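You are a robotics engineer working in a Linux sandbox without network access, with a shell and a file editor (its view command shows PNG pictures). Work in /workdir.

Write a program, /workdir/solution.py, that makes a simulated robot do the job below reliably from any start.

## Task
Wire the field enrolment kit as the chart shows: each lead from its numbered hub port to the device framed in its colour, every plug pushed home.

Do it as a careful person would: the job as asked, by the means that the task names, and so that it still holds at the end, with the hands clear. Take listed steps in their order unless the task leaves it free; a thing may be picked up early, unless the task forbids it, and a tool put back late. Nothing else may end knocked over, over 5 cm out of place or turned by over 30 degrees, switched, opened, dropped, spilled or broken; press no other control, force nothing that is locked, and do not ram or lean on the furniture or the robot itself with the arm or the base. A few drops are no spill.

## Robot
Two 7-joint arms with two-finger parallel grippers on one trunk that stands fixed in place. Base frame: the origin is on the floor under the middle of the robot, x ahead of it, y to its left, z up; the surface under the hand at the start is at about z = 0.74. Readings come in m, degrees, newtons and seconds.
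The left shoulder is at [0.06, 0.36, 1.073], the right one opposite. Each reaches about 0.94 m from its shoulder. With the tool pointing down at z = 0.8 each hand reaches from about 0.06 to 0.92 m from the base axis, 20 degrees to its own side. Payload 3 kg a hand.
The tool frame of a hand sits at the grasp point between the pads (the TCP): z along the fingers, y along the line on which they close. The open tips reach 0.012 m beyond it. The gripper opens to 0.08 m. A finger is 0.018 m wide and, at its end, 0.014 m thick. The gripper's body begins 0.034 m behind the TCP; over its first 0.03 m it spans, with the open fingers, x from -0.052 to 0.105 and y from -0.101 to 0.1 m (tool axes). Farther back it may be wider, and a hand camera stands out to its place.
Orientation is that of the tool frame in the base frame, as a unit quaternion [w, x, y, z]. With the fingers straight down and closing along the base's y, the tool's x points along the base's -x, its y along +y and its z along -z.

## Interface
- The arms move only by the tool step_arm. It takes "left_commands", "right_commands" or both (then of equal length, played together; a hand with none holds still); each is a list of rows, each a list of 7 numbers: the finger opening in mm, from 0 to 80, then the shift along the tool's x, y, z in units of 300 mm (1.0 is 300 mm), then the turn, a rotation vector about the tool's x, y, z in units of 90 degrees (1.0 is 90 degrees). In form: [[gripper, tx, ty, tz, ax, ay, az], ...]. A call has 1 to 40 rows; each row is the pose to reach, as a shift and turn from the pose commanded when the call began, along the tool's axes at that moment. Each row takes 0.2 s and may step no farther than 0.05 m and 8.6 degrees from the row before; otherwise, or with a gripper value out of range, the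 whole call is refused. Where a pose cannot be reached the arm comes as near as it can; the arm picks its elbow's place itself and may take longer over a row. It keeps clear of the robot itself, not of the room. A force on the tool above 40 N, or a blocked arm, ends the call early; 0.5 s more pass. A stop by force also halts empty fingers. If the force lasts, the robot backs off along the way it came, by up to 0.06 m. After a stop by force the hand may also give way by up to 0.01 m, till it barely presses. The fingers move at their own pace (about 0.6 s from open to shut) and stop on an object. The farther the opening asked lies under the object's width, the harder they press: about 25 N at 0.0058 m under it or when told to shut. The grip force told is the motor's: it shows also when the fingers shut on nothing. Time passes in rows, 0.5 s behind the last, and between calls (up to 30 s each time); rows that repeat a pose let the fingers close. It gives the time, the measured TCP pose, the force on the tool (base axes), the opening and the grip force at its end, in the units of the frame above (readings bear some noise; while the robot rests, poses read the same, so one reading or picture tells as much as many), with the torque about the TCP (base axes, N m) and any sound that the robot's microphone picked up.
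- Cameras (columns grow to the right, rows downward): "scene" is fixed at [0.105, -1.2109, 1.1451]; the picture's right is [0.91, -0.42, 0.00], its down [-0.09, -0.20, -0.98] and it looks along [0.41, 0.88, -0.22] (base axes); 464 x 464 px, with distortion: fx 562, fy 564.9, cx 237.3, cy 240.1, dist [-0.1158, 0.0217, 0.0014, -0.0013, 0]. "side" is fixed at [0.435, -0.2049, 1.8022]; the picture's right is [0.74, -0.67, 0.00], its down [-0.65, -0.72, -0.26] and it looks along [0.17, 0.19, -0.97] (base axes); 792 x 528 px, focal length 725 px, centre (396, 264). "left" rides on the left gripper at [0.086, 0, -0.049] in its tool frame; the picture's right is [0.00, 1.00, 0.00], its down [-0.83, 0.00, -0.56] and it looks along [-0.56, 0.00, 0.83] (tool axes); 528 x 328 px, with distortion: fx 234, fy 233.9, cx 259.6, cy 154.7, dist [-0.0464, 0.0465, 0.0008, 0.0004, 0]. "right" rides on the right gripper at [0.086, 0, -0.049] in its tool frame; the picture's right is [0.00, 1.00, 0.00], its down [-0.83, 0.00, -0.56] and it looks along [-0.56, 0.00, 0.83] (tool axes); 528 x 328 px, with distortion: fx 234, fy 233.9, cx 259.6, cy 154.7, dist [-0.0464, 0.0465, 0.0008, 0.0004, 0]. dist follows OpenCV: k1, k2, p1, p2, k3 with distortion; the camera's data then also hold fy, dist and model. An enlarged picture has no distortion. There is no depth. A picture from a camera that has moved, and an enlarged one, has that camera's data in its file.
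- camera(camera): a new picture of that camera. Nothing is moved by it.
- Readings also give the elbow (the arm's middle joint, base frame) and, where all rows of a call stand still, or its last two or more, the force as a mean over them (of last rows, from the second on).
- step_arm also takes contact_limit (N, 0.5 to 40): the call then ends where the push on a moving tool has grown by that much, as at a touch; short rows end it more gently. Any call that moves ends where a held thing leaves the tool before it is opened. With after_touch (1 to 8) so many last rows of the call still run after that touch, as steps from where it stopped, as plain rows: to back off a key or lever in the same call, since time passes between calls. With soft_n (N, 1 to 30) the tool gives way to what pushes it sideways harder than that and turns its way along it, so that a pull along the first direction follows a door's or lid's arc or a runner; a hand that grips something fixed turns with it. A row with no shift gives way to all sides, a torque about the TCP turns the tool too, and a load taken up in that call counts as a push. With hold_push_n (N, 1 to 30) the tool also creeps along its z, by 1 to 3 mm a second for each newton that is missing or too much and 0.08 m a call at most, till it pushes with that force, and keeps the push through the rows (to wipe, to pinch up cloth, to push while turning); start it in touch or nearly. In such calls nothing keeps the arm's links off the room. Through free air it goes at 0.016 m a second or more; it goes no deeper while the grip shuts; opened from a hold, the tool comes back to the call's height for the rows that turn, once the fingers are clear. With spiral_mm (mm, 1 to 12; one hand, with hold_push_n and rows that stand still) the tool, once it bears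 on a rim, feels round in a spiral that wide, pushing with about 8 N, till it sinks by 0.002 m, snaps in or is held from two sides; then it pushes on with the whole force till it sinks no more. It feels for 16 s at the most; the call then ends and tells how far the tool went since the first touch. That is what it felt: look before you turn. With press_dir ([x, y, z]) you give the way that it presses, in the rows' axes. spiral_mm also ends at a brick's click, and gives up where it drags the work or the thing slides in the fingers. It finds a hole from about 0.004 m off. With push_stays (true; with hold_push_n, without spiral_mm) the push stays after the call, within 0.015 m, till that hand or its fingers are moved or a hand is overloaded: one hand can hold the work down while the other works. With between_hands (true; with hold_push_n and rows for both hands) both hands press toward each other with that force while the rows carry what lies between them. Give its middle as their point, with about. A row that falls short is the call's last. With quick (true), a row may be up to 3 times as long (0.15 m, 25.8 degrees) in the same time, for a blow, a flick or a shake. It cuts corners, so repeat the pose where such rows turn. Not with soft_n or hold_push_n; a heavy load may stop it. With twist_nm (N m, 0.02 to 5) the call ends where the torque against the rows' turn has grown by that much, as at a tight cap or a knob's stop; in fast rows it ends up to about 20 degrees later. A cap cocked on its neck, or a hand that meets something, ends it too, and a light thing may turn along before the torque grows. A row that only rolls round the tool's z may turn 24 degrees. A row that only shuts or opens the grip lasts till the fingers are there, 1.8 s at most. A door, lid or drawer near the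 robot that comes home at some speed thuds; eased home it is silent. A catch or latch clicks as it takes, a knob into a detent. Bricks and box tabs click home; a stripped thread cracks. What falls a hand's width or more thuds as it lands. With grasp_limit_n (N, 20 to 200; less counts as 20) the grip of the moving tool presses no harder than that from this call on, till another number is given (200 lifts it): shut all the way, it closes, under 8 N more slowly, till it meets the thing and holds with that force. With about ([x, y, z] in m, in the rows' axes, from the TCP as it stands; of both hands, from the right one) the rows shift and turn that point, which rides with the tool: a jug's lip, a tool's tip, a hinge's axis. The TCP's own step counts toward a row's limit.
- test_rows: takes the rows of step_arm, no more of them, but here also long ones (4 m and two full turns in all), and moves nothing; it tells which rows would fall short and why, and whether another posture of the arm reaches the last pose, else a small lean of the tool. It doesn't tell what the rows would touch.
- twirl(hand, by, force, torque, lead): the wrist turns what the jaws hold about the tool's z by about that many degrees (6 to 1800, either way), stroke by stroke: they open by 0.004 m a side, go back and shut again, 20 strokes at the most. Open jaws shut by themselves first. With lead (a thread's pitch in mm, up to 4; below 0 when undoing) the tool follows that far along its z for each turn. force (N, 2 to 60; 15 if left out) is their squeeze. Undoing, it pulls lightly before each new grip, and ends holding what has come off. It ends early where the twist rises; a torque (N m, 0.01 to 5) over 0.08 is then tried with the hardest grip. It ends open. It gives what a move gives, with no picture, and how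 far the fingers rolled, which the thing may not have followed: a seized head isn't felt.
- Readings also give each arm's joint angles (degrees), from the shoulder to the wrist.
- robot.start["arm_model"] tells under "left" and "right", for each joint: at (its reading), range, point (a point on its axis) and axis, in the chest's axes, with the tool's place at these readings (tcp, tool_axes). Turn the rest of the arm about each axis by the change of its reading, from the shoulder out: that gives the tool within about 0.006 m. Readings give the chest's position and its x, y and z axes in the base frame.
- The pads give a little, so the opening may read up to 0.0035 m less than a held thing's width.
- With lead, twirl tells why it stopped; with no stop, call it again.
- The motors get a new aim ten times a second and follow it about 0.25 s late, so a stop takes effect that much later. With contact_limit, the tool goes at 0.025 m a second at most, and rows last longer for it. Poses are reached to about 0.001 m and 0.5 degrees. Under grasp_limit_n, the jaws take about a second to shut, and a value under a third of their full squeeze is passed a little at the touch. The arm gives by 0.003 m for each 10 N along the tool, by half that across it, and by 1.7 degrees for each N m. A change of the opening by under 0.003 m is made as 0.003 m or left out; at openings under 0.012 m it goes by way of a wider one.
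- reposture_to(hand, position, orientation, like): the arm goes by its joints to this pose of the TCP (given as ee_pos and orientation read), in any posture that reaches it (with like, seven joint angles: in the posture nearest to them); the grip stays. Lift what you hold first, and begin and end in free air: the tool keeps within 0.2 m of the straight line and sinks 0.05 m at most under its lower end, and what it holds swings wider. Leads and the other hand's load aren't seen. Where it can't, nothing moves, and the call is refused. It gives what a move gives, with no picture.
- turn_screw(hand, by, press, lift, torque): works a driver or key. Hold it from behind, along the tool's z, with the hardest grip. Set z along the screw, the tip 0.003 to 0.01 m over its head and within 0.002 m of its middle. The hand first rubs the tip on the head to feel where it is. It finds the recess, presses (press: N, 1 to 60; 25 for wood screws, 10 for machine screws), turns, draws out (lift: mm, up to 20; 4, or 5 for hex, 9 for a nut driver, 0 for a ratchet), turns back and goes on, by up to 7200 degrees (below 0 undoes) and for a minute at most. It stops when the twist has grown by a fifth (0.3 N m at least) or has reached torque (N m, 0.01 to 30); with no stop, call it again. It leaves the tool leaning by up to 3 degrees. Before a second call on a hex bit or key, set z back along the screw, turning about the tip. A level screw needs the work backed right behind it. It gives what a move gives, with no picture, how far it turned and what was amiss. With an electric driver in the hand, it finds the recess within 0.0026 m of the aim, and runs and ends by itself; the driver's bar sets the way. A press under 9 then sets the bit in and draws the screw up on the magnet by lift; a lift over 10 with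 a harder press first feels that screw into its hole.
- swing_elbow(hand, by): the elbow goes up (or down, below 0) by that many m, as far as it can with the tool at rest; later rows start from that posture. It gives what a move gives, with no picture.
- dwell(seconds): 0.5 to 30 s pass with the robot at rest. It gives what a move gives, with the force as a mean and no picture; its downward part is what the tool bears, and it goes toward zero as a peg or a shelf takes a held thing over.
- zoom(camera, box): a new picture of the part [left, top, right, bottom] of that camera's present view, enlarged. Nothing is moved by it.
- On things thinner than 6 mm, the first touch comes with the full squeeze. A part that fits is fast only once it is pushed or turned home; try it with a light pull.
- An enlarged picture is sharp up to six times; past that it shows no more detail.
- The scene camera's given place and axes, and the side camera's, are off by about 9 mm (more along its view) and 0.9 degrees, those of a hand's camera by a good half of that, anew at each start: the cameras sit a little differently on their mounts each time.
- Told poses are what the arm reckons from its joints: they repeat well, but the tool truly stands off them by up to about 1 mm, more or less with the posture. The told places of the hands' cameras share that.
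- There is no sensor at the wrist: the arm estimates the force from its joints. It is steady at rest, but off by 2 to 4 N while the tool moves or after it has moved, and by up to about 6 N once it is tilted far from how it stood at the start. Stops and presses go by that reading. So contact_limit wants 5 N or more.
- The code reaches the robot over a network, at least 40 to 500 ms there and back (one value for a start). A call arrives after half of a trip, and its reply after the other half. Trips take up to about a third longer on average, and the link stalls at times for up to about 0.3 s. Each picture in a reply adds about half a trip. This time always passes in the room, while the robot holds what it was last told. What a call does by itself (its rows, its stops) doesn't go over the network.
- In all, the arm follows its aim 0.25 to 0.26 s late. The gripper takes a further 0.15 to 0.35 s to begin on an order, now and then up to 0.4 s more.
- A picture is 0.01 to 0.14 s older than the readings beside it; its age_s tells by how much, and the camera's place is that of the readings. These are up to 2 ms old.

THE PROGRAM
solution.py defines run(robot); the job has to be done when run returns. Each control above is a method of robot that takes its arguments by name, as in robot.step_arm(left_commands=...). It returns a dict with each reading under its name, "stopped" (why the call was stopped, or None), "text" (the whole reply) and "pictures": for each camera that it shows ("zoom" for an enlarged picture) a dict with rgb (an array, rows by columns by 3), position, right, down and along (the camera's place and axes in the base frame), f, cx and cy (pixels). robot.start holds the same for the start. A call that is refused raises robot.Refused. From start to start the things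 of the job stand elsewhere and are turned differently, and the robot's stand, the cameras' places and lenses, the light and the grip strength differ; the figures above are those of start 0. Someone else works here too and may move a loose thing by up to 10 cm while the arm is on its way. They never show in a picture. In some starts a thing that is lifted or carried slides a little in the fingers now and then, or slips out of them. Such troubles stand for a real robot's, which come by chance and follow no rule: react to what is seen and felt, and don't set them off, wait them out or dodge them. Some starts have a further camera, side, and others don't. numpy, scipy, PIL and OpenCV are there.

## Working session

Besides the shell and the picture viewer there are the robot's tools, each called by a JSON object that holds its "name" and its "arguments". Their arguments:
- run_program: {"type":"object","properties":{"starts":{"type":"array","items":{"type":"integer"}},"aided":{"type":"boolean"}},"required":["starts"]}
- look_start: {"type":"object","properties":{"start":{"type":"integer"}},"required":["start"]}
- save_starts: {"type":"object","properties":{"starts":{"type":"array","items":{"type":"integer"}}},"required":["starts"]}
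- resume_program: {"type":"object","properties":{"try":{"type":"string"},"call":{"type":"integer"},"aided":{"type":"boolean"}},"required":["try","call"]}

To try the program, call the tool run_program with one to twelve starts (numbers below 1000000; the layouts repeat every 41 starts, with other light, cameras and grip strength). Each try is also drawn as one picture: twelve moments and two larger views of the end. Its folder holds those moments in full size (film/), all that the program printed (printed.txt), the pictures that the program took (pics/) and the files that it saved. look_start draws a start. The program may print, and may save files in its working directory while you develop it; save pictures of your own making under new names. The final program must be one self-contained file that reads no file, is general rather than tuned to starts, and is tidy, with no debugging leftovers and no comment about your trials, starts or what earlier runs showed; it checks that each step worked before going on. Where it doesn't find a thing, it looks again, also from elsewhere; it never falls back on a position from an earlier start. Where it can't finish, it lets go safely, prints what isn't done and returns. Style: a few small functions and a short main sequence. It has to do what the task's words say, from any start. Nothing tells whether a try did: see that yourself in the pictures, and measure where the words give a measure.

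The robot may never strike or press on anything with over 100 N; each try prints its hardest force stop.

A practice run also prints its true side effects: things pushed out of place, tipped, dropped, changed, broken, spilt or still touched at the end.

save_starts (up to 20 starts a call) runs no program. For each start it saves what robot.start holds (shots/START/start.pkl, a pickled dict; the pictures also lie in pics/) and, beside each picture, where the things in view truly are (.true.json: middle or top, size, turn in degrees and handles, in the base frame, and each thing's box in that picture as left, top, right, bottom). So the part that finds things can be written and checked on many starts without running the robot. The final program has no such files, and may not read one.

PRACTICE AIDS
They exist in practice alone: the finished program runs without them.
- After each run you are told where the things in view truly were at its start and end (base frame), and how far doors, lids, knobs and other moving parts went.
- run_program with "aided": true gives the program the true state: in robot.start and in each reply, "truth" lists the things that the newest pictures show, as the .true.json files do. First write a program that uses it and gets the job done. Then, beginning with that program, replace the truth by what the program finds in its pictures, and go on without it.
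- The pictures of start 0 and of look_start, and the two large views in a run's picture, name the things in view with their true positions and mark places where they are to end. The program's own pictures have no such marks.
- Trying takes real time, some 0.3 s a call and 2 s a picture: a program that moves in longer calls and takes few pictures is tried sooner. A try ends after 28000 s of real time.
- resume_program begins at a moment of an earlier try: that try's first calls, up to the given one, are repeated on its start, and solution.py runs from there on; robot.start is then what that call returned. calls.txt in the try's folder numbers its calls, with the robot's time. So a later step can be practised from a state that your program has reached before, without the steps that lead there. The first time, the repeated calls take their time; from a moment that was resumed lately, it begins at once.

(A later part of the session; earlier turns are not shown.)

View /workdir/v/m.png

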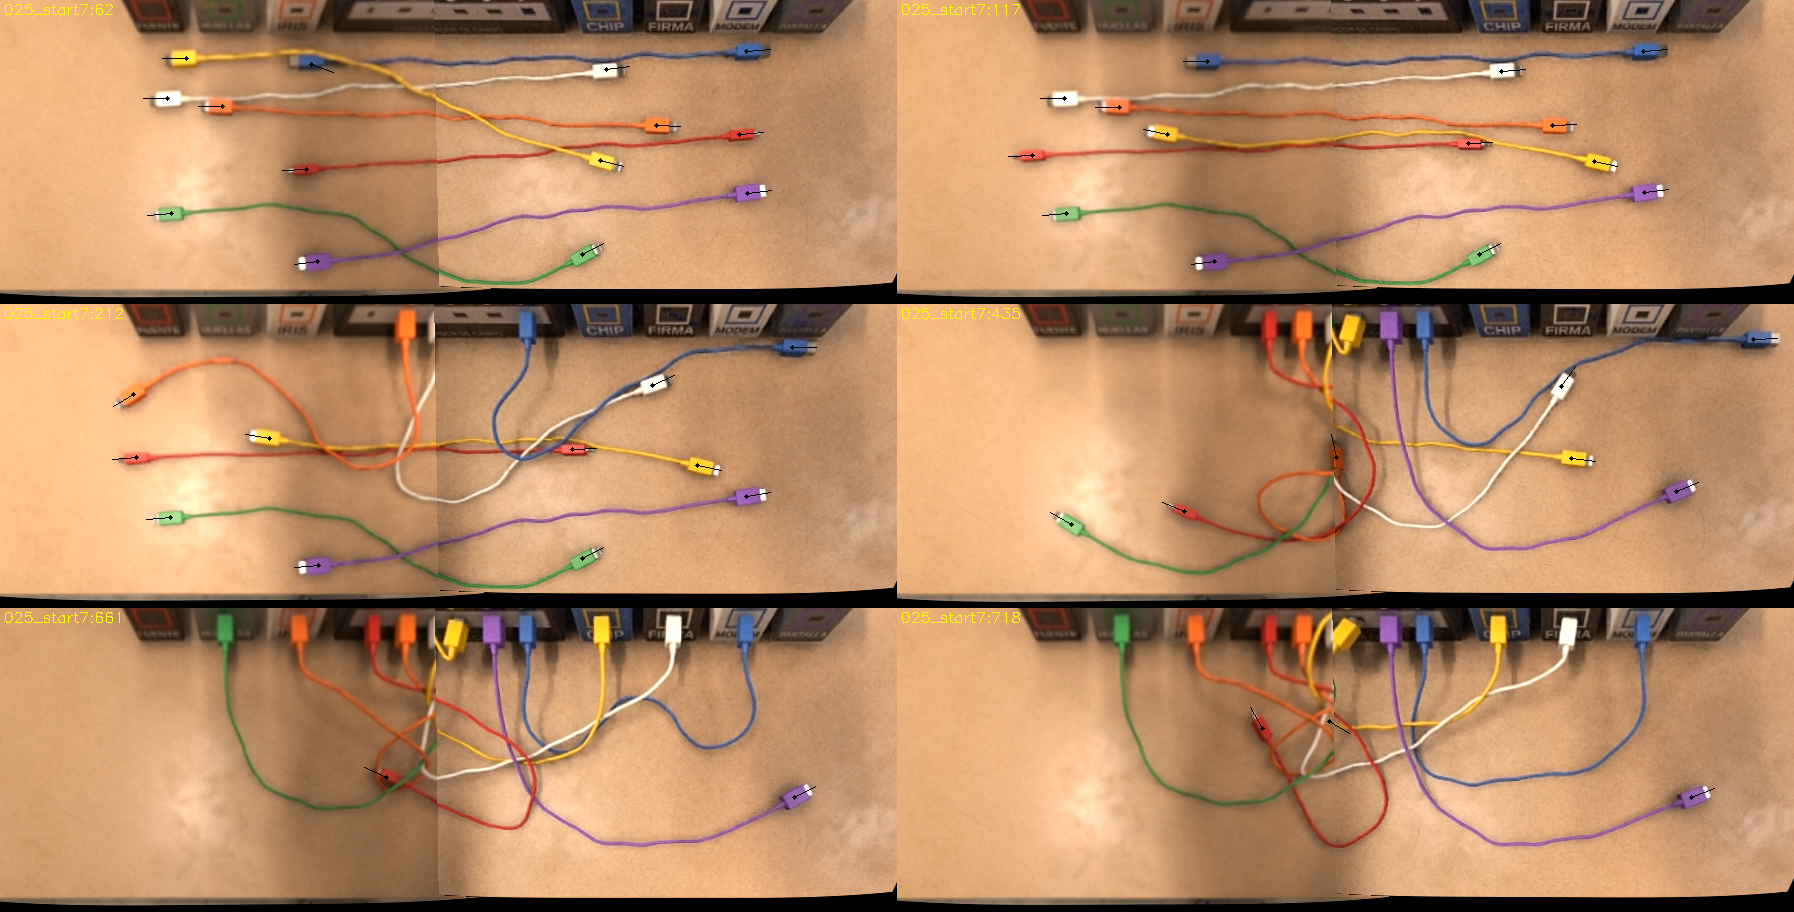

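```bash
cd /workdir && wc -l src/*.py && cat src/a_base.py
```

```text
  200 src/a_base.py
  188 src/b_kit.py
  159 src/c_scene.py
  397 src/d_act.py
  141 src/e_plan.py
   25 src/exp1.py
   35 src/exp2.py
   30 src/exp3.py
    7 src/exp4.py
   18 src/exp5.py
   36 src/exp6.py
    1 src/m_rake.py
  103 src/xdev.py
    1 src/xstate.py
 1341 total
"""Wire the enrolment kit: each lead from its numbered hub port to the device framed in its colour.

Places are given in the kit's frame (m): x = 0 on the kit's face and negative in front of it,
y = 0 at the hub's middle port, z = 0 on the table. A hand's pose is (x, y, z, yaw, pitch, roll):
yaw 0 looks at the kit, and a positive pitch leans the hand back over the cord of a held plug.
"""
import contextlib
import copy
import itertools
from collections import Counter, namedtuple

import cv2
import numpy as np
from scipy import ndimage, optimize
from scipy.spatial.transform import Rotation

TABLE_Z = 0.74
TABLE_EDGE = -0.323
PORT_Z = 0.04
PORT_Y = 0.038 * np.arange(3, -4, -1)
CAMERA_AT = np.array([0.086, 0.0, -0.049])
CAMERA_ALONG = np.array([-0.56, 0.0, 0.83])
ELBOW_ON_TOP = [0, 10, 0, 120, 0, 60, 0]

# A lead's tint (see chroma), its plugs' size and the height of its device.
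Kind = namedtuple("Kind", "tint width height tip device")
KINDS = {
    "red": Kind(0.57 - 0.39j, 0.012, 0.012, 0.010, 0.063),
    "orange": Kind(0.62 - 0.09j, 0.017, 0.011, 0.009, 0.101),
    "yellow": Kind(0.53 + 0.32j, 0.017, 0.011, 0.009, 0.068),
    "green": Kind(-0.30 + 0.44j, 0.017, 0.011, 0.009, 0.086),
    "white": Kind(-0.26 - 0.02j, 0.017, 0.011, 0.009, 0.066),
    "blue": Kind(-0.83 - 0.19j, 0.015, 0.013, 0.013, 0.071),
    "purple": Kind(-0.53 - 0.39j, 0.020, 0.011, 0.009, 0.111),
}
HUB_HEIGHT = 0.076
HALF_BODY = 0.015
CORD_SPAN = 0.5
CORD_WIDTH = 0.005
MOST_ATTEMPTS = 18
Plug = namedtuple("Plug", "colour x y heading score")


# ---------------------------------------------------------------- geometry

def turn(axis, degrees):
    cos, sin = direction(degrees)
    return np.roll([[1.0, 0.0, 0.0], [0.0, cos, -sin], [0.0, sin, cos]], "xyz".index(axis), (0, 1))


def tool_axes(yaw, pitch, roll=0.0):
    return turn("z", yaw) @ turn("x", roll) @ turn("y", -pitch) @ np.diag([-1.0, 1.0, -1.0])


def wrap(degrees):
    return (degrees + 180.0) % 360.0 - 180.0


def direction(degrees):
    return np.array([np.cos(np.radians(degrees)), np.sin(np.radians(degrees))])


def aim(target, yaw, pitch, distance):
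    """The pose in which the hand's camera looks at a point from this distance."""
    return [*(target - tool_axes(yaw, pitch) @ (CAMERA_AT + distance * CAMERA_ALONG)), yaw, pitch, 0.0]


def mesh(xs, ys, zs):
    """The points of a plane or box, as an array that is indexed by those axes that have a length."""
    return np.stack(np.meshgrid(xs, ys, zs, indexing="ij"), -1).squeeze()


class View:
    """A picture and its camera, in the kit's frame."""

    def __init__(self, picture, frame, mount):
        self.picture = picture
        self.rgb = np.asarray(picture["rgb"], np.float32)
        axes = np.stack([picture[key] for key in ("right", "down", "along")], 1)
        to_kit = turn("z", -frame[3])
        self.origin = to_kit @ (picture["position"] + axes @ mount[:3] - frame[:3])
        self.axes = to_kit @ axes @ Rotation.from_rotvec(mount[3:], degrees=True).as_matrix()

    def project(self, points):
        picture, local = self.picture, (np.asarray(points) - self.origin) @ self.axes
        depth = np.maximum(local[..., 2], 1e-3)
        x, y = np.clip(local[..., 0] / depth, -1.6, 1.6), np.clip(local[..., 1] / depth, -1.6, 1.6)
        if "dist" in picture:
            k1, k2, p1, p2, k3 = picture["dist"]
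            r2 = x * x + y * y
            gain = 1 + r2 * (k1 + r2 * (k2 + r2 * k3))
            x, y = (x * gain + 2 * p1 * x * y + p2 * (r2 + 2 * x * x),
                    y * gain + 2 * p2 * x * y + p1 * (r2 + 2 * y * y))
        return np.stack([picture["cx"] + picture["f"] * x,
                         picture["cy"] + picture.get("fy", picture["f"]) * y], -1)

    def sample(self, points):
        """The colours seen at a grid of points; black outside the picture."""
        pixels = self.project(points).astype(np.float32).reshape(len(points), -1, 2)
        return cv2.remap(self.rgb, pixels, None, cv2.INTER_LINEAR).reshape(np.shape(points))


# ---------------------------------------------------------------- the hands

class Hand:
    """One arm, with its own estimate of the kit's frame and of its camera's mounting error."""

    def __init__(self, robot, name):
        self.robot, self.name, self.reply = robot, name, robot.start
        self.side = 1 if name == "left" else -1
        self.shoulder = np.add(robot.start["chest position"], robot.start["arm_model"][name]["point"][0])
        self.frame = np.array([0.0, 0.0, TABLE_Z, 0.0])
        self.mount = np.zeros(6)
        self.grip = 80
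        self.pose = np.zeros(6)
        self.pose = self.measured()
        self.snapped = False

    def reading(self, key):
        return np.array(self.reply[f"{self.name}_{key}"])

    def measured(self):
        to_kit = turn("z", -self.frame[3])
        axes = to_kit @ Rotation.from_quat(np.roll(self.reading("orientation"), -1)).as_matrix()
        yaw, roll, pitch = Rotation.from_matrix(axes @ tool_axes(0, 0)).as_euler("ZXY", degrees=True)
        place = to_kit @ (self.reading("ee_pos") - self.frame[:3])
        return np.array([*place, self.pose[3] + wrap(yaw - self.pose[3]), -pitch, roll])

    def force(self):
        return turn("z", -self.frame[3]) @ self.reading("ft_force")

    def set_frame(self, frame):
        self.frame = np.array(frame)
        self.pose = self.measured()

    def spare_reach(self, pose):
        """How far (m) this pose lies within the arm's stretch and its wrist's range; negative if out of reach."""
        to_base = turn("z", self.frame[3])
        along = to_base @ tool_axes(*pose[3:])[:, 2]
        span = self.frame[:3] + to_base @ pose[:3] - 0.207 * along - self.shoulder
        rise = span @ along
        yaw = self.side * (pose[3] + self.frame[3] - np.degrees(np.arctan2(span[1], span[0])))
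        out = np.linalg.norm(span - rise * along) - 0.088
        stretch = np.hypot(rise, out)
        bend = np.degrees(np.arctan2(out, rise) - np.arccos(min((stretch + 0.0478 / stretch) / 0.786, 1)))
        return min(0.712 - stretch, stretch - 0.225, 0.002 * min(124 - yaw, 160 + yaw, 2 * (16 + bend)))

    def rows(self, path):
        axes = tool_axes(*self.pose[3:])
        return [[float(self.grip), *((pose[:3] - self.pose[:3]) @ axes / 0.3).tolist(),
                 *(Rotation.from_matrix(axes.T @ tool_axes(*pose[3:])).as_rotvec(degrees=True) / 90).tolist()]
                for pose in path]

    def move(self, *waypoints, grip=None, step=0.045, hold=0, touching=False, **options):
        """Go through the waypoints (poses, or their first numbers). Returns False if the arm was stopped."""
        self.grip = self.grip if grip is None else grip
        path = [self.pose]
        for waypoint in waypoints:
            change = np.concatenate([waypoint, path[-1][len(waypoint):]]) - path[-1]
            count = int(max(np.linalg.norm(change[:3]) / step, np.linalg.norm(change[3:]) / 8) + 1)
            path += [path[-1] + change * (k + 1) / count for k in range(count)]
        path = path[1:] + [path[-1]] * hold
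        for first in range(0, len(path), 40):
            part = path[first:first + 40]
            self.reply = self.robot.step_arm(**{f"{self.name}_commands": self.rows(part)}, **options)
            self.snapped |= "snap" in self.reply["text"].partition("heard")[2]
            error = self.measured() - part[-1]
            lost = self.reply["stopped"] or (not touching and np.linalg.norm(error[:3]) > 0.004)
            self.pose = part[-1] + error * (1.0 if lost else 0.0 if touching else 0.4)
            if self.reply["stopped"]:
                return False
        return True

    def shift(self, dx=0.0, dy=0.0, dz=0.0, **options):
        return self.move(self.pose[:3] + [dx, dy, dz], **options)

    def look(self, box=None):
        """A picture from the hand's camera, enlarged if a box is given."""
        if box is None:
            picture = self.robot.camera(camera=self.name)["pictures"][self.name]
        else:
            picture = self.robot.zoom(camera=self.name, box=[int(edge) for edge in box])["pictures"]["zoom"]
        return View(picture, self.frame, self.mount)

    def off_by(self, pose):
        return np.linalg.norm(self.measured()[:3] - pose[:3])

    def unwind(self):
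        """Rise into free air and bring the arm's elbow back on top."""
        self.move([*self.pose[:2], max(self.pose[2], 0.15)], [min(self.pose[0], -0.2), self.pose[1], 0.27, 0, 0, 0])
        with contextlib.suppress(self.robot.Refused):
            self.reply = self.robot.reposture_to(hand=self.name, position=(self.shoulder + [0.42, 0, 0]).tolist(),
                                                 orientation=[0, 0, 1, 0], like=ELBOW_ON_TOP)
        self.pose = self.measured()

    def park(self):
        place = turn("z", -self.frame[3]) @ (self.shoulder + [0.42, 0.34 * self.side, -0.1] - self.frame[:3])
        if np.linalg.norm(place - self.pose[:3]) > 0.02:
            self.move([*self.pose[:2], max(self.pose[2], 0.15)], [*place, 0, 0, 0])
```

```bash
cd /workdir && cat src/d_act.py
```

```text
# ---------------------------------------------------------------- the job's state

class Job:
    """The hands and the sockets' places and states. A socket is (colour, "hub" or "device")."""

    def __init__(self, hands, chart, devices):
        self.hands, self.chart = hands, chart
        self.sockets = {(colour, "hub"): y for colour, y in zip(chart, PORT_Y)}
        self.sockets.update({(colour, "device"): y for colour, y in devices.items()})
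        self.approached, self.filled, self.pushed_home = set(), set(), set()
        self.attempts, self.handled, self.rolled, self.tried = Counter(), Counter(), Counter(), Counter()

    def unfinished(self):
        return [socket for socket in self.sockets if socket not in self.filled & self.pushed_home]

    def loose_ends(self, colour):
        return 2 - sum(socket[0] == colour for socket in self.filled)

    def clearance(self, pose, opening):
        """The least distance (m) between a hand in this pose and the kit with its plugs."""
        span, unit = opening / 2 + 0.014, np.linspace(-1, 1, 21)
        outline = [mesh([-0.009, 0.009], span * unit, [0.012, -0.01]),
                   mesh([-0.020, 0.0, 0.020], 0.101 * unit, [-0.034, -0.05, -0.07, -0.09]),
                   mesh(-0.036 + 0.016 * unit, [-0.02, 0.0, 0.02], [-0.046, -0.06]),
                   mesh([0.06, 0.085, 0.105], [-0.03, 0.0, 0.03], [-0.04, -0.07])]
        points = pose[:3] + np.vstack([part.reshape(-1, 3) for part in outline]) @ tool_axes(*pose[3:]).T
        blocks = [(0.0, 0.0, 0.16, HUB_HEIGHT)]
        blocks += [(0.0, y, 0.036, KINDS[colour].device) for (colour, end), y in self.sockets.items() if end != "hub"]
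        blocks += [(-0.031, self.sockets[socket], KINDS[socket[0]].width / 2, PORT_Z + 0.0065) for socket in self.filled]
        return min(np.max([front - points[:, 0], np.abs(points[:, 1] - y) - half, points[:, 2] - top], 0).min()
                   for front, y, half, top in blocks)


def survey(job):
    """Map the leads and see which sockets are filled; look again from elsewhere while a plug is missing."""
    scene, job.filled = Scene(), set()
    first = 1 if min(job.hands, key=lambda hand: abs(hand.pose[1])).pose[1] > 0 else -1
    places = [(-0.165, 0.25 * first, 0.28), (-0.165, -0.25 * first, 0.28), (-0.14, 0.0, 0.24),
              (-0.11, 0.36, 0.2), (-0.11, -0.36, 0.2), (-0.24, 0.3, 0.24), (-0.24, -0.3, 0.24)]
    for count, place in enumerate(places):
        sure = [plug.colour for plug in scene.plugs if plug.score > 0.68]
        if count >= 2 and all(sure.count(colour) >= job.loose_ends(colour) for colour in KINDS):
            break
        pose = np.array([*place, 0, -15, 0])
        hand = max(job.hands, key=lambda each: each.spare_reach(pose))
        if travel(job, hand, pose, grip=80) or hand.off_by(pose) < 0.08:
            view = hand.look()
            scene.add(view)
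            job.filled |= {socket for socket in job.approached if sees_plug_in(view, socket[0], job.sockets[socket])}
    scene.plugs = [plug for colour in KINDS
                   for plug in [each for each in scene.plugs if each.colour == colour][:job.loose_ends(colour)]]
    return scene


def make_way(job, hand, y):
    for other in job.hands:
        if other is not hand and other.side * (other.pose[1] - y) < 0.42:
            other.park()


def travel(job, hand, *poses, **options):
    """Move the empty hand over the kit and the leads to the first pose and on. Returns whether it got there."""
    goal = np.array(poses[0])
    make_way(job, hand, goal[1])
    for again in (False, True):
        if again or abs(hand.reading("joint angles")[2]) > 70:
            hand.unwind()
        height = max(0.125, min(hand.pose[2], goal[2]))
        hand.move([*hand.pose[:2], max(hand.pose[2], height)], [*goal[:2], max(goal[2], height), *goal[3:]], *poses,
                  hold=1, **options)
        if hand.off_by(poses[-1]) < 0.005:
            return True
    return False


# ---------------------------------------------------------------- picking up

# A hold: the hand's pitch, its place back from and to the left of a plug's middle, and its spin from the plug's heading.
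Hold = namedtuple("Hold", "pitch back left spin cost")
Grasp = namedtuple("Grasp", "hand pose opening back left spin cost")
SOCKET_HOLDS = [Hold(pitch, back, 0.0, 0, cost) for pitch, back, cost in (
    (14, 0.006, 0.0), (14, 0.010, 0.1), (23, 0.007, 0.1), (28, 0.010, 0.2), (32, 0.009, 0.25))]
# These only serve to lay a plug elsewhere: a pinch on its two end faces or across its corners, which gets at
# a plug right beside the kit, and holds from the front or on the cord.
HOLDS = SOCKET_HOLDS + [Hold(pitch, 0.0, -way * offset, 90 * way, cost) for way in (1, -1) for pitch, offset, cost in (
    (25, 0.0085, 0.9), (32, 0.0102, 1.0), (14, 0.007, 1.05), (32, 0.0135, 1.1))]
HOLDS += [Hold(30, 0.0, 0.0, way * spin, 1.3) for way in (1, -1) for spin in (25, 42, 138, 155)]
HOLDS += [Hold(14, back, 0.0, spin, 1.2 + abs(back) * 5)
          for back in (-0.009, 0.003, 0.044, 0.06, 0.076, 0.092) for spin in (0, 180)]
HOLDS += [Hold(30, back, 0.0, spin, 1.8) for back in (0.048, 0.072, 0.096) for spin in (35, -35, 145, -145)]


def on_cord(hold):
    return hold.back > HALF_BODY


def on_ends(hold):
    return abs(hold.spin) == 90


def fits_socket(hold):
    return hold.spin == 0 and 0.005 < hold.back < HALF_BODY


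def on_sides(hold):
    return hold.spin % 180 == 0 and not on_cord(hold)


def girth(hold, kind):
    return CORD_WIDTH if on_cord(hold) else np.abs(direction(hold.spin)) @ [kind.width, 2 * HALF_BODY]


def low_edge(pitch):
    """How far the fingertips' lowest edge lies under the TCP."""
    return direction(pitch) @ [0.012, 0.009]


def plugs_within(scene, frame, forward, sideways):
    """Whether a plug reaches into a box that is given ahead of and to both sides of a frame."""
    for plug in scene.plugs:
        kind = KINDS[plug.colour]
        outline = along(plug, np.linspace(-0.019, HALF_BODY + 0.6 * kind.tip, 14)[:, None],
                        np.linspace(-0.5, 0.5, 5) * kind.width).reshape(-1, 2)
        ahead, left = ((outline - [frame.x, frame.y]) @ turn("z", frame.heading)[:2, :2]).T
        if ((forward[0] < ahead) & (ahead < forward[1]) & (np.abs(left) < sideways)).any():
            return True
    return False


def pose_at(spot, grasp):
    """The hand's pose that lays the held plug on a spot."""
    yaw = grasp.pose[3] + wrap(spot.heading + grasp.spin - grasp.pose[3])
    return np.array([*along(spot, -grasp.back, grasp.left), grasp.pose[2], yaw, grasp.pose[4], 0])


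def socket_pose(job, socket, grasp, gap=0.0):
    """The hand's pose with the held plug's body this far before its socket."""
    rise = grasp.pose[2] - KINDS[socket[0]].height / 2
    return np.array([-gap - HALF_BODY - grasp.back, job.sockets[socket], PORT_Z + rise, 0, grasp.pose[4], 0])


def can_insert(job, socket, grasp):
    home = socket_pose(job, socket, grasp)
    return (fits_socket(grasp) and home[4] > 5 and grasp.hand.spare_reach(home) > -0.002
            and job.clearance(home, KINDS[socket[0]].width) > 0.001)


def hold_place(scene, plug, hold):
    """The hand's place and yaw for this hold."""
    if not on_cord(hold):
        return Plug(plug.colour, *along(plug, -hold.back, hold.left), plug.heading + hold.spin, 0)
    cord, index = scene.trace(plug), round((hold.back - 0.024) / 0.004)
    ahead = cord[index - 2] - cord[index + 2]
    return Plug(plug.colour, *cord[index], np.degrees(np.arctan2(ahead[1], ahead[0])) + hold.spin, 0)


def plan_hold(scene, cords, plug, hold):
    """The hand's place, its opening, the fingertips' height and the cost of the other cords there; or None."""
    kind, place, pads = KINDS[plug.colour], hold_place(scene, plug, hold), np.linspace(-0.007, 0.013, 10)[:, None]
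    opening = girth(hold, kind) + (0.005 if hold.spin % 180 == 0 else 0.02 if on_cord(hold) else 0.007)
    reach, across = opening / 2 + 0.0145, np.linspace(-1, 1, 31)
    if plugs_within(scene.without(plug), place, pads[[0, -1], 0], reach):
        return None
    if on_ends(hold):
        over = scene.read(cords, along(plug, 0.022 * across[:, None] - 0.011, 0.3 * kind.width * across)).mean()
        return place, opening, kind.height - 0.0058 - 0.6 * (abs(hold.left) - 0.0095), 20 * over
    under = scene.read(cords, along(place, pads, reach * across)).mean()
    over = scene.read(cords, along(place, pads, 0.3 * girth(hold, kind) * across)).mean()
    if on_cord(hold):
        return place, opening, 0.0005, 12 * under + 8 * over
    return place, opening, 0.004 if under > 0.02 else 0.001, 2 * under + 8 * over


def plan_grasps(job, scene, plug, socket, holds=HOLDS):
    """The ways to take this plug for this socket, the best first."""
    cords, grasps = scene.others(plug.colour), []
    for hold in holds:
        plan = plan_hold(scene, cords, plug, hold)
        for hand in job.hands if plan else ():
            place, opening, height, crowding = plan
            yaw = wrap(place.heading + 45 * hand.side) - 45 * hand.side
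            pose = np.array([place.x, place.y, height + low_edge(hold.pitch), yaw, hold.pitch, 0])
            if hand.spare_reach(pose) > 0 and job.clearance(pose, opening) > (0.001 if on_ends(hold) else 0.003):
                grasp = Grasp(hand, pose, opening, *hold[1:])
                spare = min(hand.spare_reach(socket_pose(job, socket, grasp)), hand.spare_reach(pose))
                tried = job.tried[socket, hand, hold.back, hold.spin]
                relay = fits_socket(grasp) and not can_insert(job, socket, grasp)
                strain = 0.008 * max(abs(yaw) - 120, 0) - 0.3 * spare
                grasps.append(grasp._replace(cost=hold.cost + crowding + strain + 0.35 * tried + 0.9 * relay))
    return sorted(grasps, key=lambda grasp: grasp.cost)


def grips(hand, size, give=0.0017):
    """Whether the shut fingers hold something of this size."""
    return -give < hand.reading("opening") - size < give - 0.001


def holding(grasp, kind):
    if on_sides(grasp):
        return grips(grasp.hand, kind.width) or grips(grasp.hand, kind.height)
    least = girth(grasp, kind) if on_ends(grasp) or on_cord(grasp) else kind.height
    return least - 0.003 < grasp.hand.reading("opening") < girth(grasp, kind) + 0.002


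def look_closely(job, plug, socket, grasp):
    """Look at the plug from close by, if need be from elsewhere. Returns the best grasp for what is seen, or None."""
    hand, target = grasp.hand, [*(grasp.pose[:2] + [plug.x, plug.y]) / 2, 0.005]
    yaw = np.clip(grasp.pose[3], -100, 100)
    for pose in (aim(target, yaw, -15, 0.21), aim(target, yaw, 10, 0.22), aim(target, 0, 10, 0.22)):
        if hand.spare_reach(np.array(pose)) > 0 and travel(job, hand, pose, grip=1000 * grasp.opening):
            scene = Scene((max(plug.x - 0.14, -0.37), min(plug.x + 0.14, -0.002)), (plug.y - 0.14, plug.y + 0.14))
            for seen in scene.add(hand.look([100, 5, 420, 235])).plugs:
                if seen.colour == plug.colour and np.hypot(seen.x - plug.x, seen.y - plug.y) < 0.02:
                    return min(plan_grasps(job, scene, seen, socket), default=None,
                               key=lambda each: each.cost + 0.2 * (each.hand is not hand))
    return None


def pick(job, grasp, kind):
    """Come down on the plug and take it. Returns the grasp as it came out, or None."""
    hand, above = grasp.hand, grasp.pose + [0, 0, 0.016, 0, 0, 0]
    if not travel(job, hand, above + [0, 0, 0.035, 0, 0, 0], grip=1000 * grasp.opening):
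        return None
    hand.move(above, step=0.018, hold=1)
    if hand.off_by(above) < 0.003:
        hand.move(grasp.pose, step=0.004, contact_limit=7)
    if hand.off_by(grasp.pose) < (0.011 if on_ends(grasp) else 0.007):
        hand.shift(grip=0, hold=1, touching=True)
        if holding(grasp, kind):
            return grasp._replace(pose=hand.measured())
        hand.shift(grip=1000 * grasp.opening, hold=1)
    hand.shift(dz=0.06)
    return None


# ---------------------------------------------------------------- plugging in and laying down

def carry(job, hand, goal):
    """Take the held plug to a pose before the kit, by a way that lays the slack cord down without a twist."""
    start, across = hand.pose, goal[1] - hand.pose[1]
    make_way(job, hand, goal[1])
    bight = [min(start[0] + 0.25 * abs(across), -0.1), start[1] + 0.4 * across, 0.062, 0.4 * start[3]]
    front = [np.clip(start[0], -0.16, -0.14), goal[1], 0.06, *goal[3:]]
    hand.move([*start[:2], 0.04], bight, front, goal, step=0.03, hold=1)
    return hand.off_by(goal) < 0.005


def regauge(grasp, kind):
    """The grasp, corrected by a picture of how the plug really sits between the fingers."""
    hand = grasp.hand
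    pose = hand.measured()
    pivot = pose[:3] + 0.008 * tool_axes(*pose[3:])[:, 2]
    middle = pose[:3] + [grasp.back, 0, kind.height / 2 - grasp.pose[2]]
    lift, tilt = see_held(hand.look([170, 195, 362, 314]), pivot, middle, kind)
    if abs(tilt) <= 5:
        return grasp._replace(pose=grasp.pose - [0, 0, lift + 0.02 * direction(tilt)[1], 0, 0, 0])
    back, _, up = middle - pivot + turn("y", tilt) @ (pivot - pose[:3] + [0, 0, lift])
    return grasp._replace(back=back, pose=np.array([*grasp.pose[:2], kind.height / 2 - up, 0, pose[4] - tilt, 0]))


def push_home(hand, rim):
    """Push the plug ever harder until it snaps in, unless its tip stays on the socket's rim."""
    for force in (16, 20, 24, 28, 31, 33):
        x = hand.measured()[0]
        if hand.snapped or (force > 24 and x < rim + 0.004):
            break
        hand.move([x + force / 3300], step=0.004, hold=1, touching=True)
    return hand.snapped


def let_go(hand, kind):
    hand.move(hand.measured()[:1], touching=True)
    hand.shift(grip=1000 * kind.width + 6, hold=1)
    hand.move(hand.pose[:3] + [-0.004, 0, 0.02], hand.pose[:3] + [-0.02, 0, 0.06])


def plug_in(job, socket, grasp):
    """Carry the held plug to its socket and push it home. Returns the grasp as it is now."""
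    hand, kind = grasp.hand, KINDS[socket[0]]
    job.approached.add(socket)
    arrived = carry(job, hand, socket_pose(job, socket, grasp, kind.tip + 0.022))
    for feel in (False, True):
        if not arrived or not grips(hand, kind.width):
            break
        grasp = regauge(grasp, kind)
        if not can_insert(job, socket, grasp):
            break
        rim, hand.snapped = socket_pose(job, socket, grasp, kind.tip), False
        hand.move(rim - [0.012, 0, 0, 0, 0, 0], rim - [0.005, 0, 0, 0, 0, 0], hold=1)
        hand.move(socket_pose(job, socket, grasp), step=0.002, contact_limit=7)
        if feel:
            hand.shift(hold=9, hold_push_n=18, spiral_mm=4, press_dir=tool_axes(*hand.pose[3:])[0].tolist())
            hand.pose = hand.measured()
        if push_home(hand, rim[0]):
            let_go(hand, kind)
            job.pushed_home.add(socket)
            break
        hand.move([rim[0] - 0.008], rim - [0.022, 0, 0, 0, 0, 0], step=0.01, hold=1)
    return grasp


def reseat(job, socket):
    """Take hold of a plug that sits in its socket without having been heard to snap in, and push it home."""
    kind = KINDS[socket[0]]
    job.filled.remove(socket)
    for hand, pitch in itertools.product(job.hands, (14, 23, 29)):
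        grasp = Grasp(hand, np.array([0, 0, 0.001 + low_edge(pitch), 0, pitch, 0]), 0, 0.009, 0, 0, 0)
        pose = socket_pose(job, socket, grasp, 0.002)
        if can_insert(job, socket, grasp) and travel(job, hand, pose + [-0.004, 0, 0.03, 0, 0, 0],
                                                     grip=1000 * kind.width + 6):
            hand.move(pose, step=0.004, contact_limit=7)
            hand.shift(grip=0, hold=1, touching=True)
            if grips(hand, kind.width):
                hand.snapped = False
                push_home(hand, -np.inf)
                job.pushed_home.add(socket)
            return let_go(hand, kind)


def far_end(job, scene, plug):
    """Where the other end of this plug's lead is, and whether it is plugged in."""
    for socket in job.filled:
        if socket[0] == plug.colour:
            return np.array([-2 * HALF_BODY, job.sockets[socket]]), True
    ends = [[other.x, other.y] for other in scene.plugs if other.colour == plug.colour and other != plug]
    return np.array(ends[0] if ends else scene.trace(plug, CORD_SPAN)[-1]), False


def cramp(job, socket, y):
    """By how much a device end at y lies too near its empty hub port for the cord to come to rest without a loop."""
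    colour, end = socket
    if end == "hub" or (colour, "hub") in job.filled:
        return 0.0
    return max(0.27 - np.sign(job.sockets[socket]) * (y - job.sockets[colour, "hub"]), 0.0)


def easy_to_take(job, scene, spot, socket):
    """Whether a plug on this spot can be taken straight to its socket, even if its cord turns it a little."""
    return all(any(can_insert(job, socket, grasp) for grasp in plan_grasps(job, scene, turned, socket, SOCKET_HOLDS))
               for turned in (spot._replace(heading=spot.heading + swing) for swing in (-15, 15)))


def free_spot(job, scene, plug, socket, grasp, stretch):
    """The hand's pose that lays the held plug where it is easy to take again, with its cord stretched if asked."""
    hand, (anchor, plugged), spots = grasp.hand, far_end(job, scene, plug), []
    cords, unit, room = scene.others(plug.colour), np.linspace(-1, 1, 13), 0.05 if stretch else 0.032
    taut = CORD_SPAN if stretch else np.hypot(plug.x - anchor[0], plug.y - anchor[1])
    for x, y in itertools.product(np.arange(-0.262, -0.11, 0.009), np.arange(-0.51, 0.52, 0.015)):
        span, outward = np.hypot(x - anchor[0], y - anchor[1]), np.degrees(np.arctan2(y - anchor[1], x - anchor[0]))
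        if (plugged and span > CORD_SPAN) or np.hypot(x - plug.x, y - plug.y) < 0.03:
            continue
        for heading in {outward} if stretch else {np.clip(plug.heading, -most, most) for most in (100, 75, 50)}:
            spot = Plug(plug.colour, x, y, heading, 0)
            pose = pose_at(spot, grasp)
            under = scene.read(cords, along(spot, 0.03 * unit[:, None], 0.8 * room * unit)).mean(0)
            cost = (0.6 * np.linalg.norm(pose[:2] - hand.pose[:2]) + 0.003 * abs(wrap(heading - plug.heading))
                    + under.mean() + 3 * under[3:10].mean() + (4 if stretch else 1) * max(taut - span, 0)
                    + max(span - CORD_SPAN - 0.05, 0) + 5 * cramp(job, socket, y) + 2 * max(-0.22 - x, 0))
            spots.append((cost, spot))
    free = []
    for _, spot in sorted(spots):
        pose = pose_at(spot, grasp)
        if (hand.spare_reach(pose) > 0 and not plugs_within(scene, spot, (-0.036 - grasp.back, 0.036), room)
                and job.clearance(pose, grasp.opening) > 0.003 + 0.03 * stretch):
            if easy_to_take(job, scene, spot, socket):
                return pose
            free.append(pose)
    return free[0] if free else pose_at(plug, grasp)


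def roll_flat(hand, kind, way):
    """Roll the plug between the fingers off its side, to the left or right, with a rising stroke of one pad."""
    aside = way * np.append(direction(hand.pose[3] + 90), 0.0)
    start = [*hand.pose[:2], 0.003 + low_edge(hand.pose[4])] + (0.021 - kind.height / 2) * aside
    hand.shift(grip=46, hold=2)
    hand.move(start, start + 0.03 * aside + [0, 0, 0.016], step=0.004)


def lay_down(job, scene, plug, socket, grasp):
    """Lay the held plug on a free spot. One that lay on its side is rolled flat there, with its cord stretched."""
    hand, kind = grasp.hand, KINDS[plug.colour]
    grasp = grasp._replace(pose=np.array([*grasp.pose[:3], hand.pose[3], max(grasp.pose[4], -20), 0]))
    on_side = on_sides(grasp) and not grips(hand, kind.width)
    pose = free_spot(job, scene.without(plug), plug, socket, grasp, on_side)
    make_way(job, hand, pose[1])
    x, y, z = hand.pose[:3]
    high = pose[2] + 0.03
    hand.move([x - 0.002, y, max(z, high - 0.012)], [min(x, -0.08), y, high], [*pose[:2], high, *pose[3:]],
              step=0.02, contact_limit=12)
    hand.move([*hand.pose[:2], pose[2]], step=0.004, contact_limit=7)
    if on_side and job.clearance(hand.pose, grasp.opening) > 0.03:
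        roll_flat(hand, kind, (-1) ** job.rolled[socket])
        job.rolled[socket] += 1
    else:
        hand.shift(grip=1000 * grasp.opening + 4, hold=3)
    hand.shift(dz=0.06)
```

```bash
cd /workdir && cat src/e_plan.py && cat src/xdev.py
```

```text
# ---------------------------------------------------------------- the order of work

def lies_over(scene, upper, lower):
    """How much more of the second cord than of the first is hidden where the two meet."""
    widths = [scene.masks[colour].sum(0) for colour in (upper, lower)]
    lines = []
    for colour, width in zip((upper, lower), widths):
        seen = np.flatnonzero(width > 2)
        middle = np.arange(len(scene.points)) @ scene.masks[colour][:, seen] / width[seen]
        lines.append(np.interp(np.arange(len(width)), seen, middle, left=np.nan, right=np.nan))
    meeting = np.abs(lines[0] - lines[1]) < 2.5
    return np.minimum(widths[0], 4)[meeting].sum() - np.minimum(widths[1], 4)[meeting].sum()


def hub_order(job, scene):
    """The order for the hub ends that leaves no cord hooked round another."""
    ends = {}
    for colour in KINDS:
        plugs = sorted((plug for plug in scene.plugs if plug.colour == colour), key=lambda plug: -plug.y)
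        ends[colour] = (plugs[0], plugs[-1]) if plugs else (Plug(colour, -0.2, 0, 0, 0),) * 2
    sides = {colour: np.sign(job.sockets[colour, "device"]) for colour in KINDS}
    wishes = []
    for one, other in itertools.combinations(KINDS, 2):
        (a, b), (c, d) = ends[one], ends[other]
        nearer = [np.interp(y, [b.y, a.y], [b.x, a.x]) > np.interp(y, [d.y, c.y], [d.x, c.x])
                  for y in (min(a.y, c.y), max(b.y, d.y))]
        if nearer[0] == nearer[1]:
            first = nearer[0]
        else:
            first = lies_over(scene, one, other) > 0
            if sides[one] != sides[other] and nearer[0] == (sides[one] < 0):
                first = not first
        apart = abs(job.sockets[one, "hub"] - job.sockets[other, "hub"])
        weight = 0.3 if sides[one] == sides[other] else 1 + (apart / 0.1) ** 3
        wishes.append((one, other, weight) if first else (other, one, weight))
    return min(itertools.permutations(KINDS),
               key=lambda order: sum(weight for one, other, weight in wishes if order.index(one) > order.index(other)))


def loose_plugs(job, scene):
    """The loose plug for each empty socket: of a lead's two, the one on the device's side goes to the device."""
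    plugs = {}
    for colour in KINDS:
        ends = sorted((plug for plug in scene.plugs if plug.colour == colour),
                      key=lambda plug: plug.y * job.sockets[colour, "device"])
        plugs.update(zip([(colour, end) for end in ("hub", "device") if (colour, end) not in job.filled], ends))
    return plugs


def handle(job, scene, plug, socket, planned, insert):
    """Take a plug and plug it in if that is asked and the hold allows it; else lay it where it is easier to take."""
    kind, grasp = KINDS[plug.colour], look_closely(job, plug, socket, planned)
    planned = grasp or planned
    job.tried[socket, planned.hand, planned.back, planned.spin] += 1
    job.handled[socket] += 1
    job.pushed_home.discard(socket)
    grasp = grasp and pick(job, grasp, kind)
    if grasp and insert and grips(grasp.hand, kind.width) and can_insert(job, socket, grasp):
        grasp = plug_in(job, socket, grasp)
    if grasp and socket not in job.pushed_home and grasp.hand.reading("opening") > 0.002:
        lay_down(job, scene, plug, socket, grasp)


def make_room(job, scene, socket):
    """Move one plug that lies too near its hub port or under this socket. Returns whether there was one."""
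    for other, plug in loose_plugs(job, scene).items():
        below = other != socket and plug.x > -0.07 and abs(plug.y - job.sockets[socket]) < 0.06
        if (below or cramp(job, other, plug.y) > 0.11) and job.handled[other] < 3:
            for grasp in plan_grasps(job, scene, plug, other)[:1]:
                if grasp.cost < 2:
                    handle(job, scene, plug, other, grasp, False)
                    return True
    return False


def advance(job, scene, socket):
    """One attempt to bring a plug nearer to being home in this socket. Returns whether there was anything to try."""
    plugs = loose_plugs(job, scene)
    if socket in job.filled:
        reseat(job, socket)
    elif socket in plugs:
        near = [each for each, plug in plugs.items()
                if np.hypot(plug.x - plugs[socket].x, plug.y - plugs[socket].y) < 0.055]
        ways = [(each, grasp) for each in near for grasp in plan_grasps(job, scene, plugs[each], each)]
        if not ways:
            return False
        each, grasp = min(ways, key=lambda way: way[1].cost + 1.5 * (way[0] != socket))
        handle(job, scene, plugs[each], each, grasp, each == socket)
    else:
        return False
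    job.attempts[socket] += 1
    return True


def wire(job, order):
    """Plug in the hub ends in this order and then the device ends; a stubborn one waits for the others."""
    sockets = [(colour, "hub") for colour in order]
    sockets += sorted(((colour, "device") for colour in KINDS), key=lambda socket: abs(job.sockets[socket]))
    while True:
        scene = survey(job)
        todo = [socket for socket in sockets if socket in job.unfinished() and job.attempts[socket] < MOST_ATTEMPTS]
        todo.sort(key=lambda socket: job.attempts[socket] // 6)
        if not any(make_room(job, scene, socket) or advance(job, scene, socket) for socket in todo):
            return


def prepare(robot, hands):
    """Find the hub, the chart and the devices. Returns the job, or None."""
    if not find_hub(robot, hands):
        return None
    hands = [hand for hand in hands if calibrate(take_turn(hands, hand))]
    chart = hands and read_chart(hands[-1])
    devices = chart and find_devices(hands)
    return Job(hands, chart, devices) if devices else None


def withdraw(hand):
    """Set down whatever the hand still holds and take it clear of the kit."""
    with contextlib.suppress(hand.robot.Refused):
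        if hand.grip == 0 and hand.reading("opening") > 0.002:
            hand.move([min(hand.pose[0], -0.1)], [min(hand.pose[0], -0.1), hand.pose[1], 0.02], contact_limit=10)
            hand.shift(grip=30, hold=2)
        hand.park()


def run(robot):
    hands, job = [Hand(robot, "left"), Hand(robot, "right")], None
    try:
        job = prepare(robot, hands)
        if job:
            wire(job, hub_order(job, survey(job)))
    except robot.Refused as refusal:
        print("The robot refused a call:", refusal)
    for hand in hands:
        withdraw(hand)
    if job is None:
        print("Not done: the hub, its chart or the devices could not be made out; no lead is plugged in.")
        return
    for colour, end in job.unfinished():
        print(f"Not done: the {colour} lead is not home in its {end} socket.")

# ================================================================ dev
import time, pickle, inspect, base64
np.set_printoptions(suppress=True, linewidth=200, precision=4)
LIMIT = 5000
N = [0]; T0 = time.time(); G = {'t': 0}
def log(*a):
    with open('log.txt', 'a') as f: print('[%d t=%.0f r=%.0f]' % (N[0], G['t'], time.time() - T0), *a, file=f)
def mm(p): return '(' + ' '.join('%.1f' % (v * (1000 if i < 3 else 1)) for i, v in enumerate(p)) + ')'
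def ps(p): return '%s(%.0f %.0f %.0f %.2f)' % (p.colour[:3], p.x * 1e3, p.y * 1e3, p.heading, p.score)
def js(h): return 'J' + str(h.reading('joint angles').round().astype(int).tolist()).replace(' ', '')
def truth(job, *cols):
    h = job.hands[0]; out = []
    for t in h.robot.truth or []:
        if 'plug' in t['name'] and (not cols or t['name'].split()[0] in cols):
            c = turn('z', -h.frame[3]) @ (np.array(t['centre']) - h.frame[:3])
            out.append('%s%s y%.0f t%.0f' % (t['name'][:3], mm(c), wrap(t['yaw'] + 90), t['tilt']))
    log('TRUTH', '; '.join(out))
class Spy:
    def __init__(s, r):
        s.r = r; s.start = r.start; s.Refused = r.Refused; s.truth = r.start.get('truth')
    def __getattr__(s, k):
        f = getattr(s.r, k)
        def g(**kw):
            L = f(**kw); N[0] += 1; G['t'] = L.get('t', G['t'])
            if 'truth' in L and L['truth']: s.truth = L['truth']
            for l in L['text'].split('\n'):
                if not l.startswith(('t:', 'left_', 'right_', 'chest', 'left joints', 'right joints')) and 'stops so far' not in l and l.strip() and k in ('step_arm', 'reposture_to', 'swing_elbow') and 'as was asked' not in l and not l.startswith('done'):
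                    log('      >', l[:150])
            return L
        return g
_look = Hand.look
def look(s, box=None):
    v = _look(s, box)
    pickle.dump((v.picture, s.frame, s.mount, s.name, s.measured(), s.robot.truth, G.get('ctx')), open('p%03d_%s.pkl' % (N[0], inspect.stack()[1].function), 'wb'))
    return v
Hand.look = look
_move = Hand.move
def move(s, *w, **k):
    r = _move(s, *w, **k)
    if 'contact_limit' in k or 'hold_push_n' in k or k.get('touching') or not r:
        log('    ', s.name[0], 'to', mm(w[-1]), 'at', mm(s.measured()), 'F', s.force().round(0), 'op %.1f' % (1e3 * s.reading('opening')), '' if r else 'STOP')
    return r
Hand.move = move
def spy(name, before=None, after=None):
    f = globals()[name]
    def g(*a, **k):
        if name == 'survey' and time.time() - T0 > LIMIT: raise a[0].hands[0].robot.Refused('dev time limit')
        if before: log(name, before(*a, **k))
        r = f(*a, **k)
        if after: log(name, '->', after(r, *a))
        return r
    globals()[name] = g
def gs(g): return g and '%s %s b%.0f s%d c%.2f' % (g.hand.name[0], mm(g.pose), g.back * 1e3, g.spin, g.cost)
def _sv(r, job):
    G['job'] = job
    pickle.dump(dict(hands=[(h.name, h.frame, h.mount) for h in job.hands], chart=job.chart, sockets=job.sockets, done=job.filled & job.pushed_home, order=G.get('order'), plugs=[tuple(p) for p in r.plugs]), open('s%03d.pkl' % N[0], 'wb'))
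    now = sorted(r.plugs, key=lambda p: (p.y < 0, -p.x)); old = G.get('plugs', []); G['plugs'] = now
    same = lambda p, ps_: any(p.colour == q.colour and np.hypot(p.x - q.x, p.y - q.y) < 0.004 and abs(wrap(p.heading - q.heading)) < 8 for q in ps_)
    odd = [t for t in (job.hands[0].robot.truth or []) if 'plug' in t['name'] and 0.7475 < t['centre'][2] < 0.77]
    return '%d: ' % len(now) + ' '.join(ps(p) for p in now if not same(p, old)) + ''.join(' ^%s%.0f' % (t['name'][:3], (t['centre'][2] - .74) * 1e3) for t in odd)
spy('survey', None, _sv)
spy('calibrate', None, lambda r, h: (h.name, r, h.frame, h.mount))
spy('find_devices', None, lambda r, *a: r and {k: round(float(v) * 1e3, 1) for k, v in r.items()})
spy('read_chart', None, lambda r, *a: r)
spy('hub_order', None, lambda r, *a: G.update(order=r) or r)
spy('handle', lambda job, scene, plug, socket, g, ins: '%s %s %s %s' % (ps(plug), socket[1], gs(g), '' if ins else 'ASIDE'))
spy('look_closely', None, lambda r, *a: gs(r))
spy('pick', None, lambda r, *a: 'ok' if r else 'MISS')
spy('plug_in', lambda job, socket, g: G.update(sock=socket) or socket, lambda r, job, socket, g: socket in job.pushed_home)
_rg = regauge
def regauge(g, kind):
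    G['ctx'] = (G['sock'], g.pose, g.back, 0); return _rg(g, kind)
spy('see_held', None, lambda r, *a: 'lift %.1f tilt %.0f' % (r[0] * 1e3, r[1]))
spy('lay_down', lambda job, scene, plug, *a: ps(plug))
spy('free_spot', None, lambda r, *a: (mm(r), a[-1]))
_un = Hand.unwind
def unwind(s):
    a = js(s); _un(s); log('unwind', s.name, a, js(s))
Hand.unwind = unwind
spy('roll_flat', None, lambda r, h, k, way: way * 1e-3)
spy('reseat', lambda job, s: s)
STATE = None
MODE = None
_run = run
def run(robot):
    robot = Spy(robot)
    if STATE:
        st = pickle.loads(base64.b64decode(STATE)); N[0] = st['n']
        hands = []
        for name, frame, mount in st['hands']:
            h = Hand(robot, name); h.mount = mount; h.set_frame(frame); hands.append(h)
        job = Job(hands, st['chart'], {c: y for (c, e), y in st['sockets'].items() if e == 'device'}); job.pushed_home = set(st['done']); job.filled = set(st['done'])
        job.approached = set(st['done'])
        G['order'] = st['order']
        if 'experiment' in globals(): return experiment(job)
        order = st['order']
        if not order: order = hub_order(job, survey(job))
        wire(job, order)
        for h in job.hands: withdraw(h)
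    else:
        _run(robot); job = G.get('job')
    log('DONE', job and job.unfinished()); print('DONE', job and job.unfinished())
```

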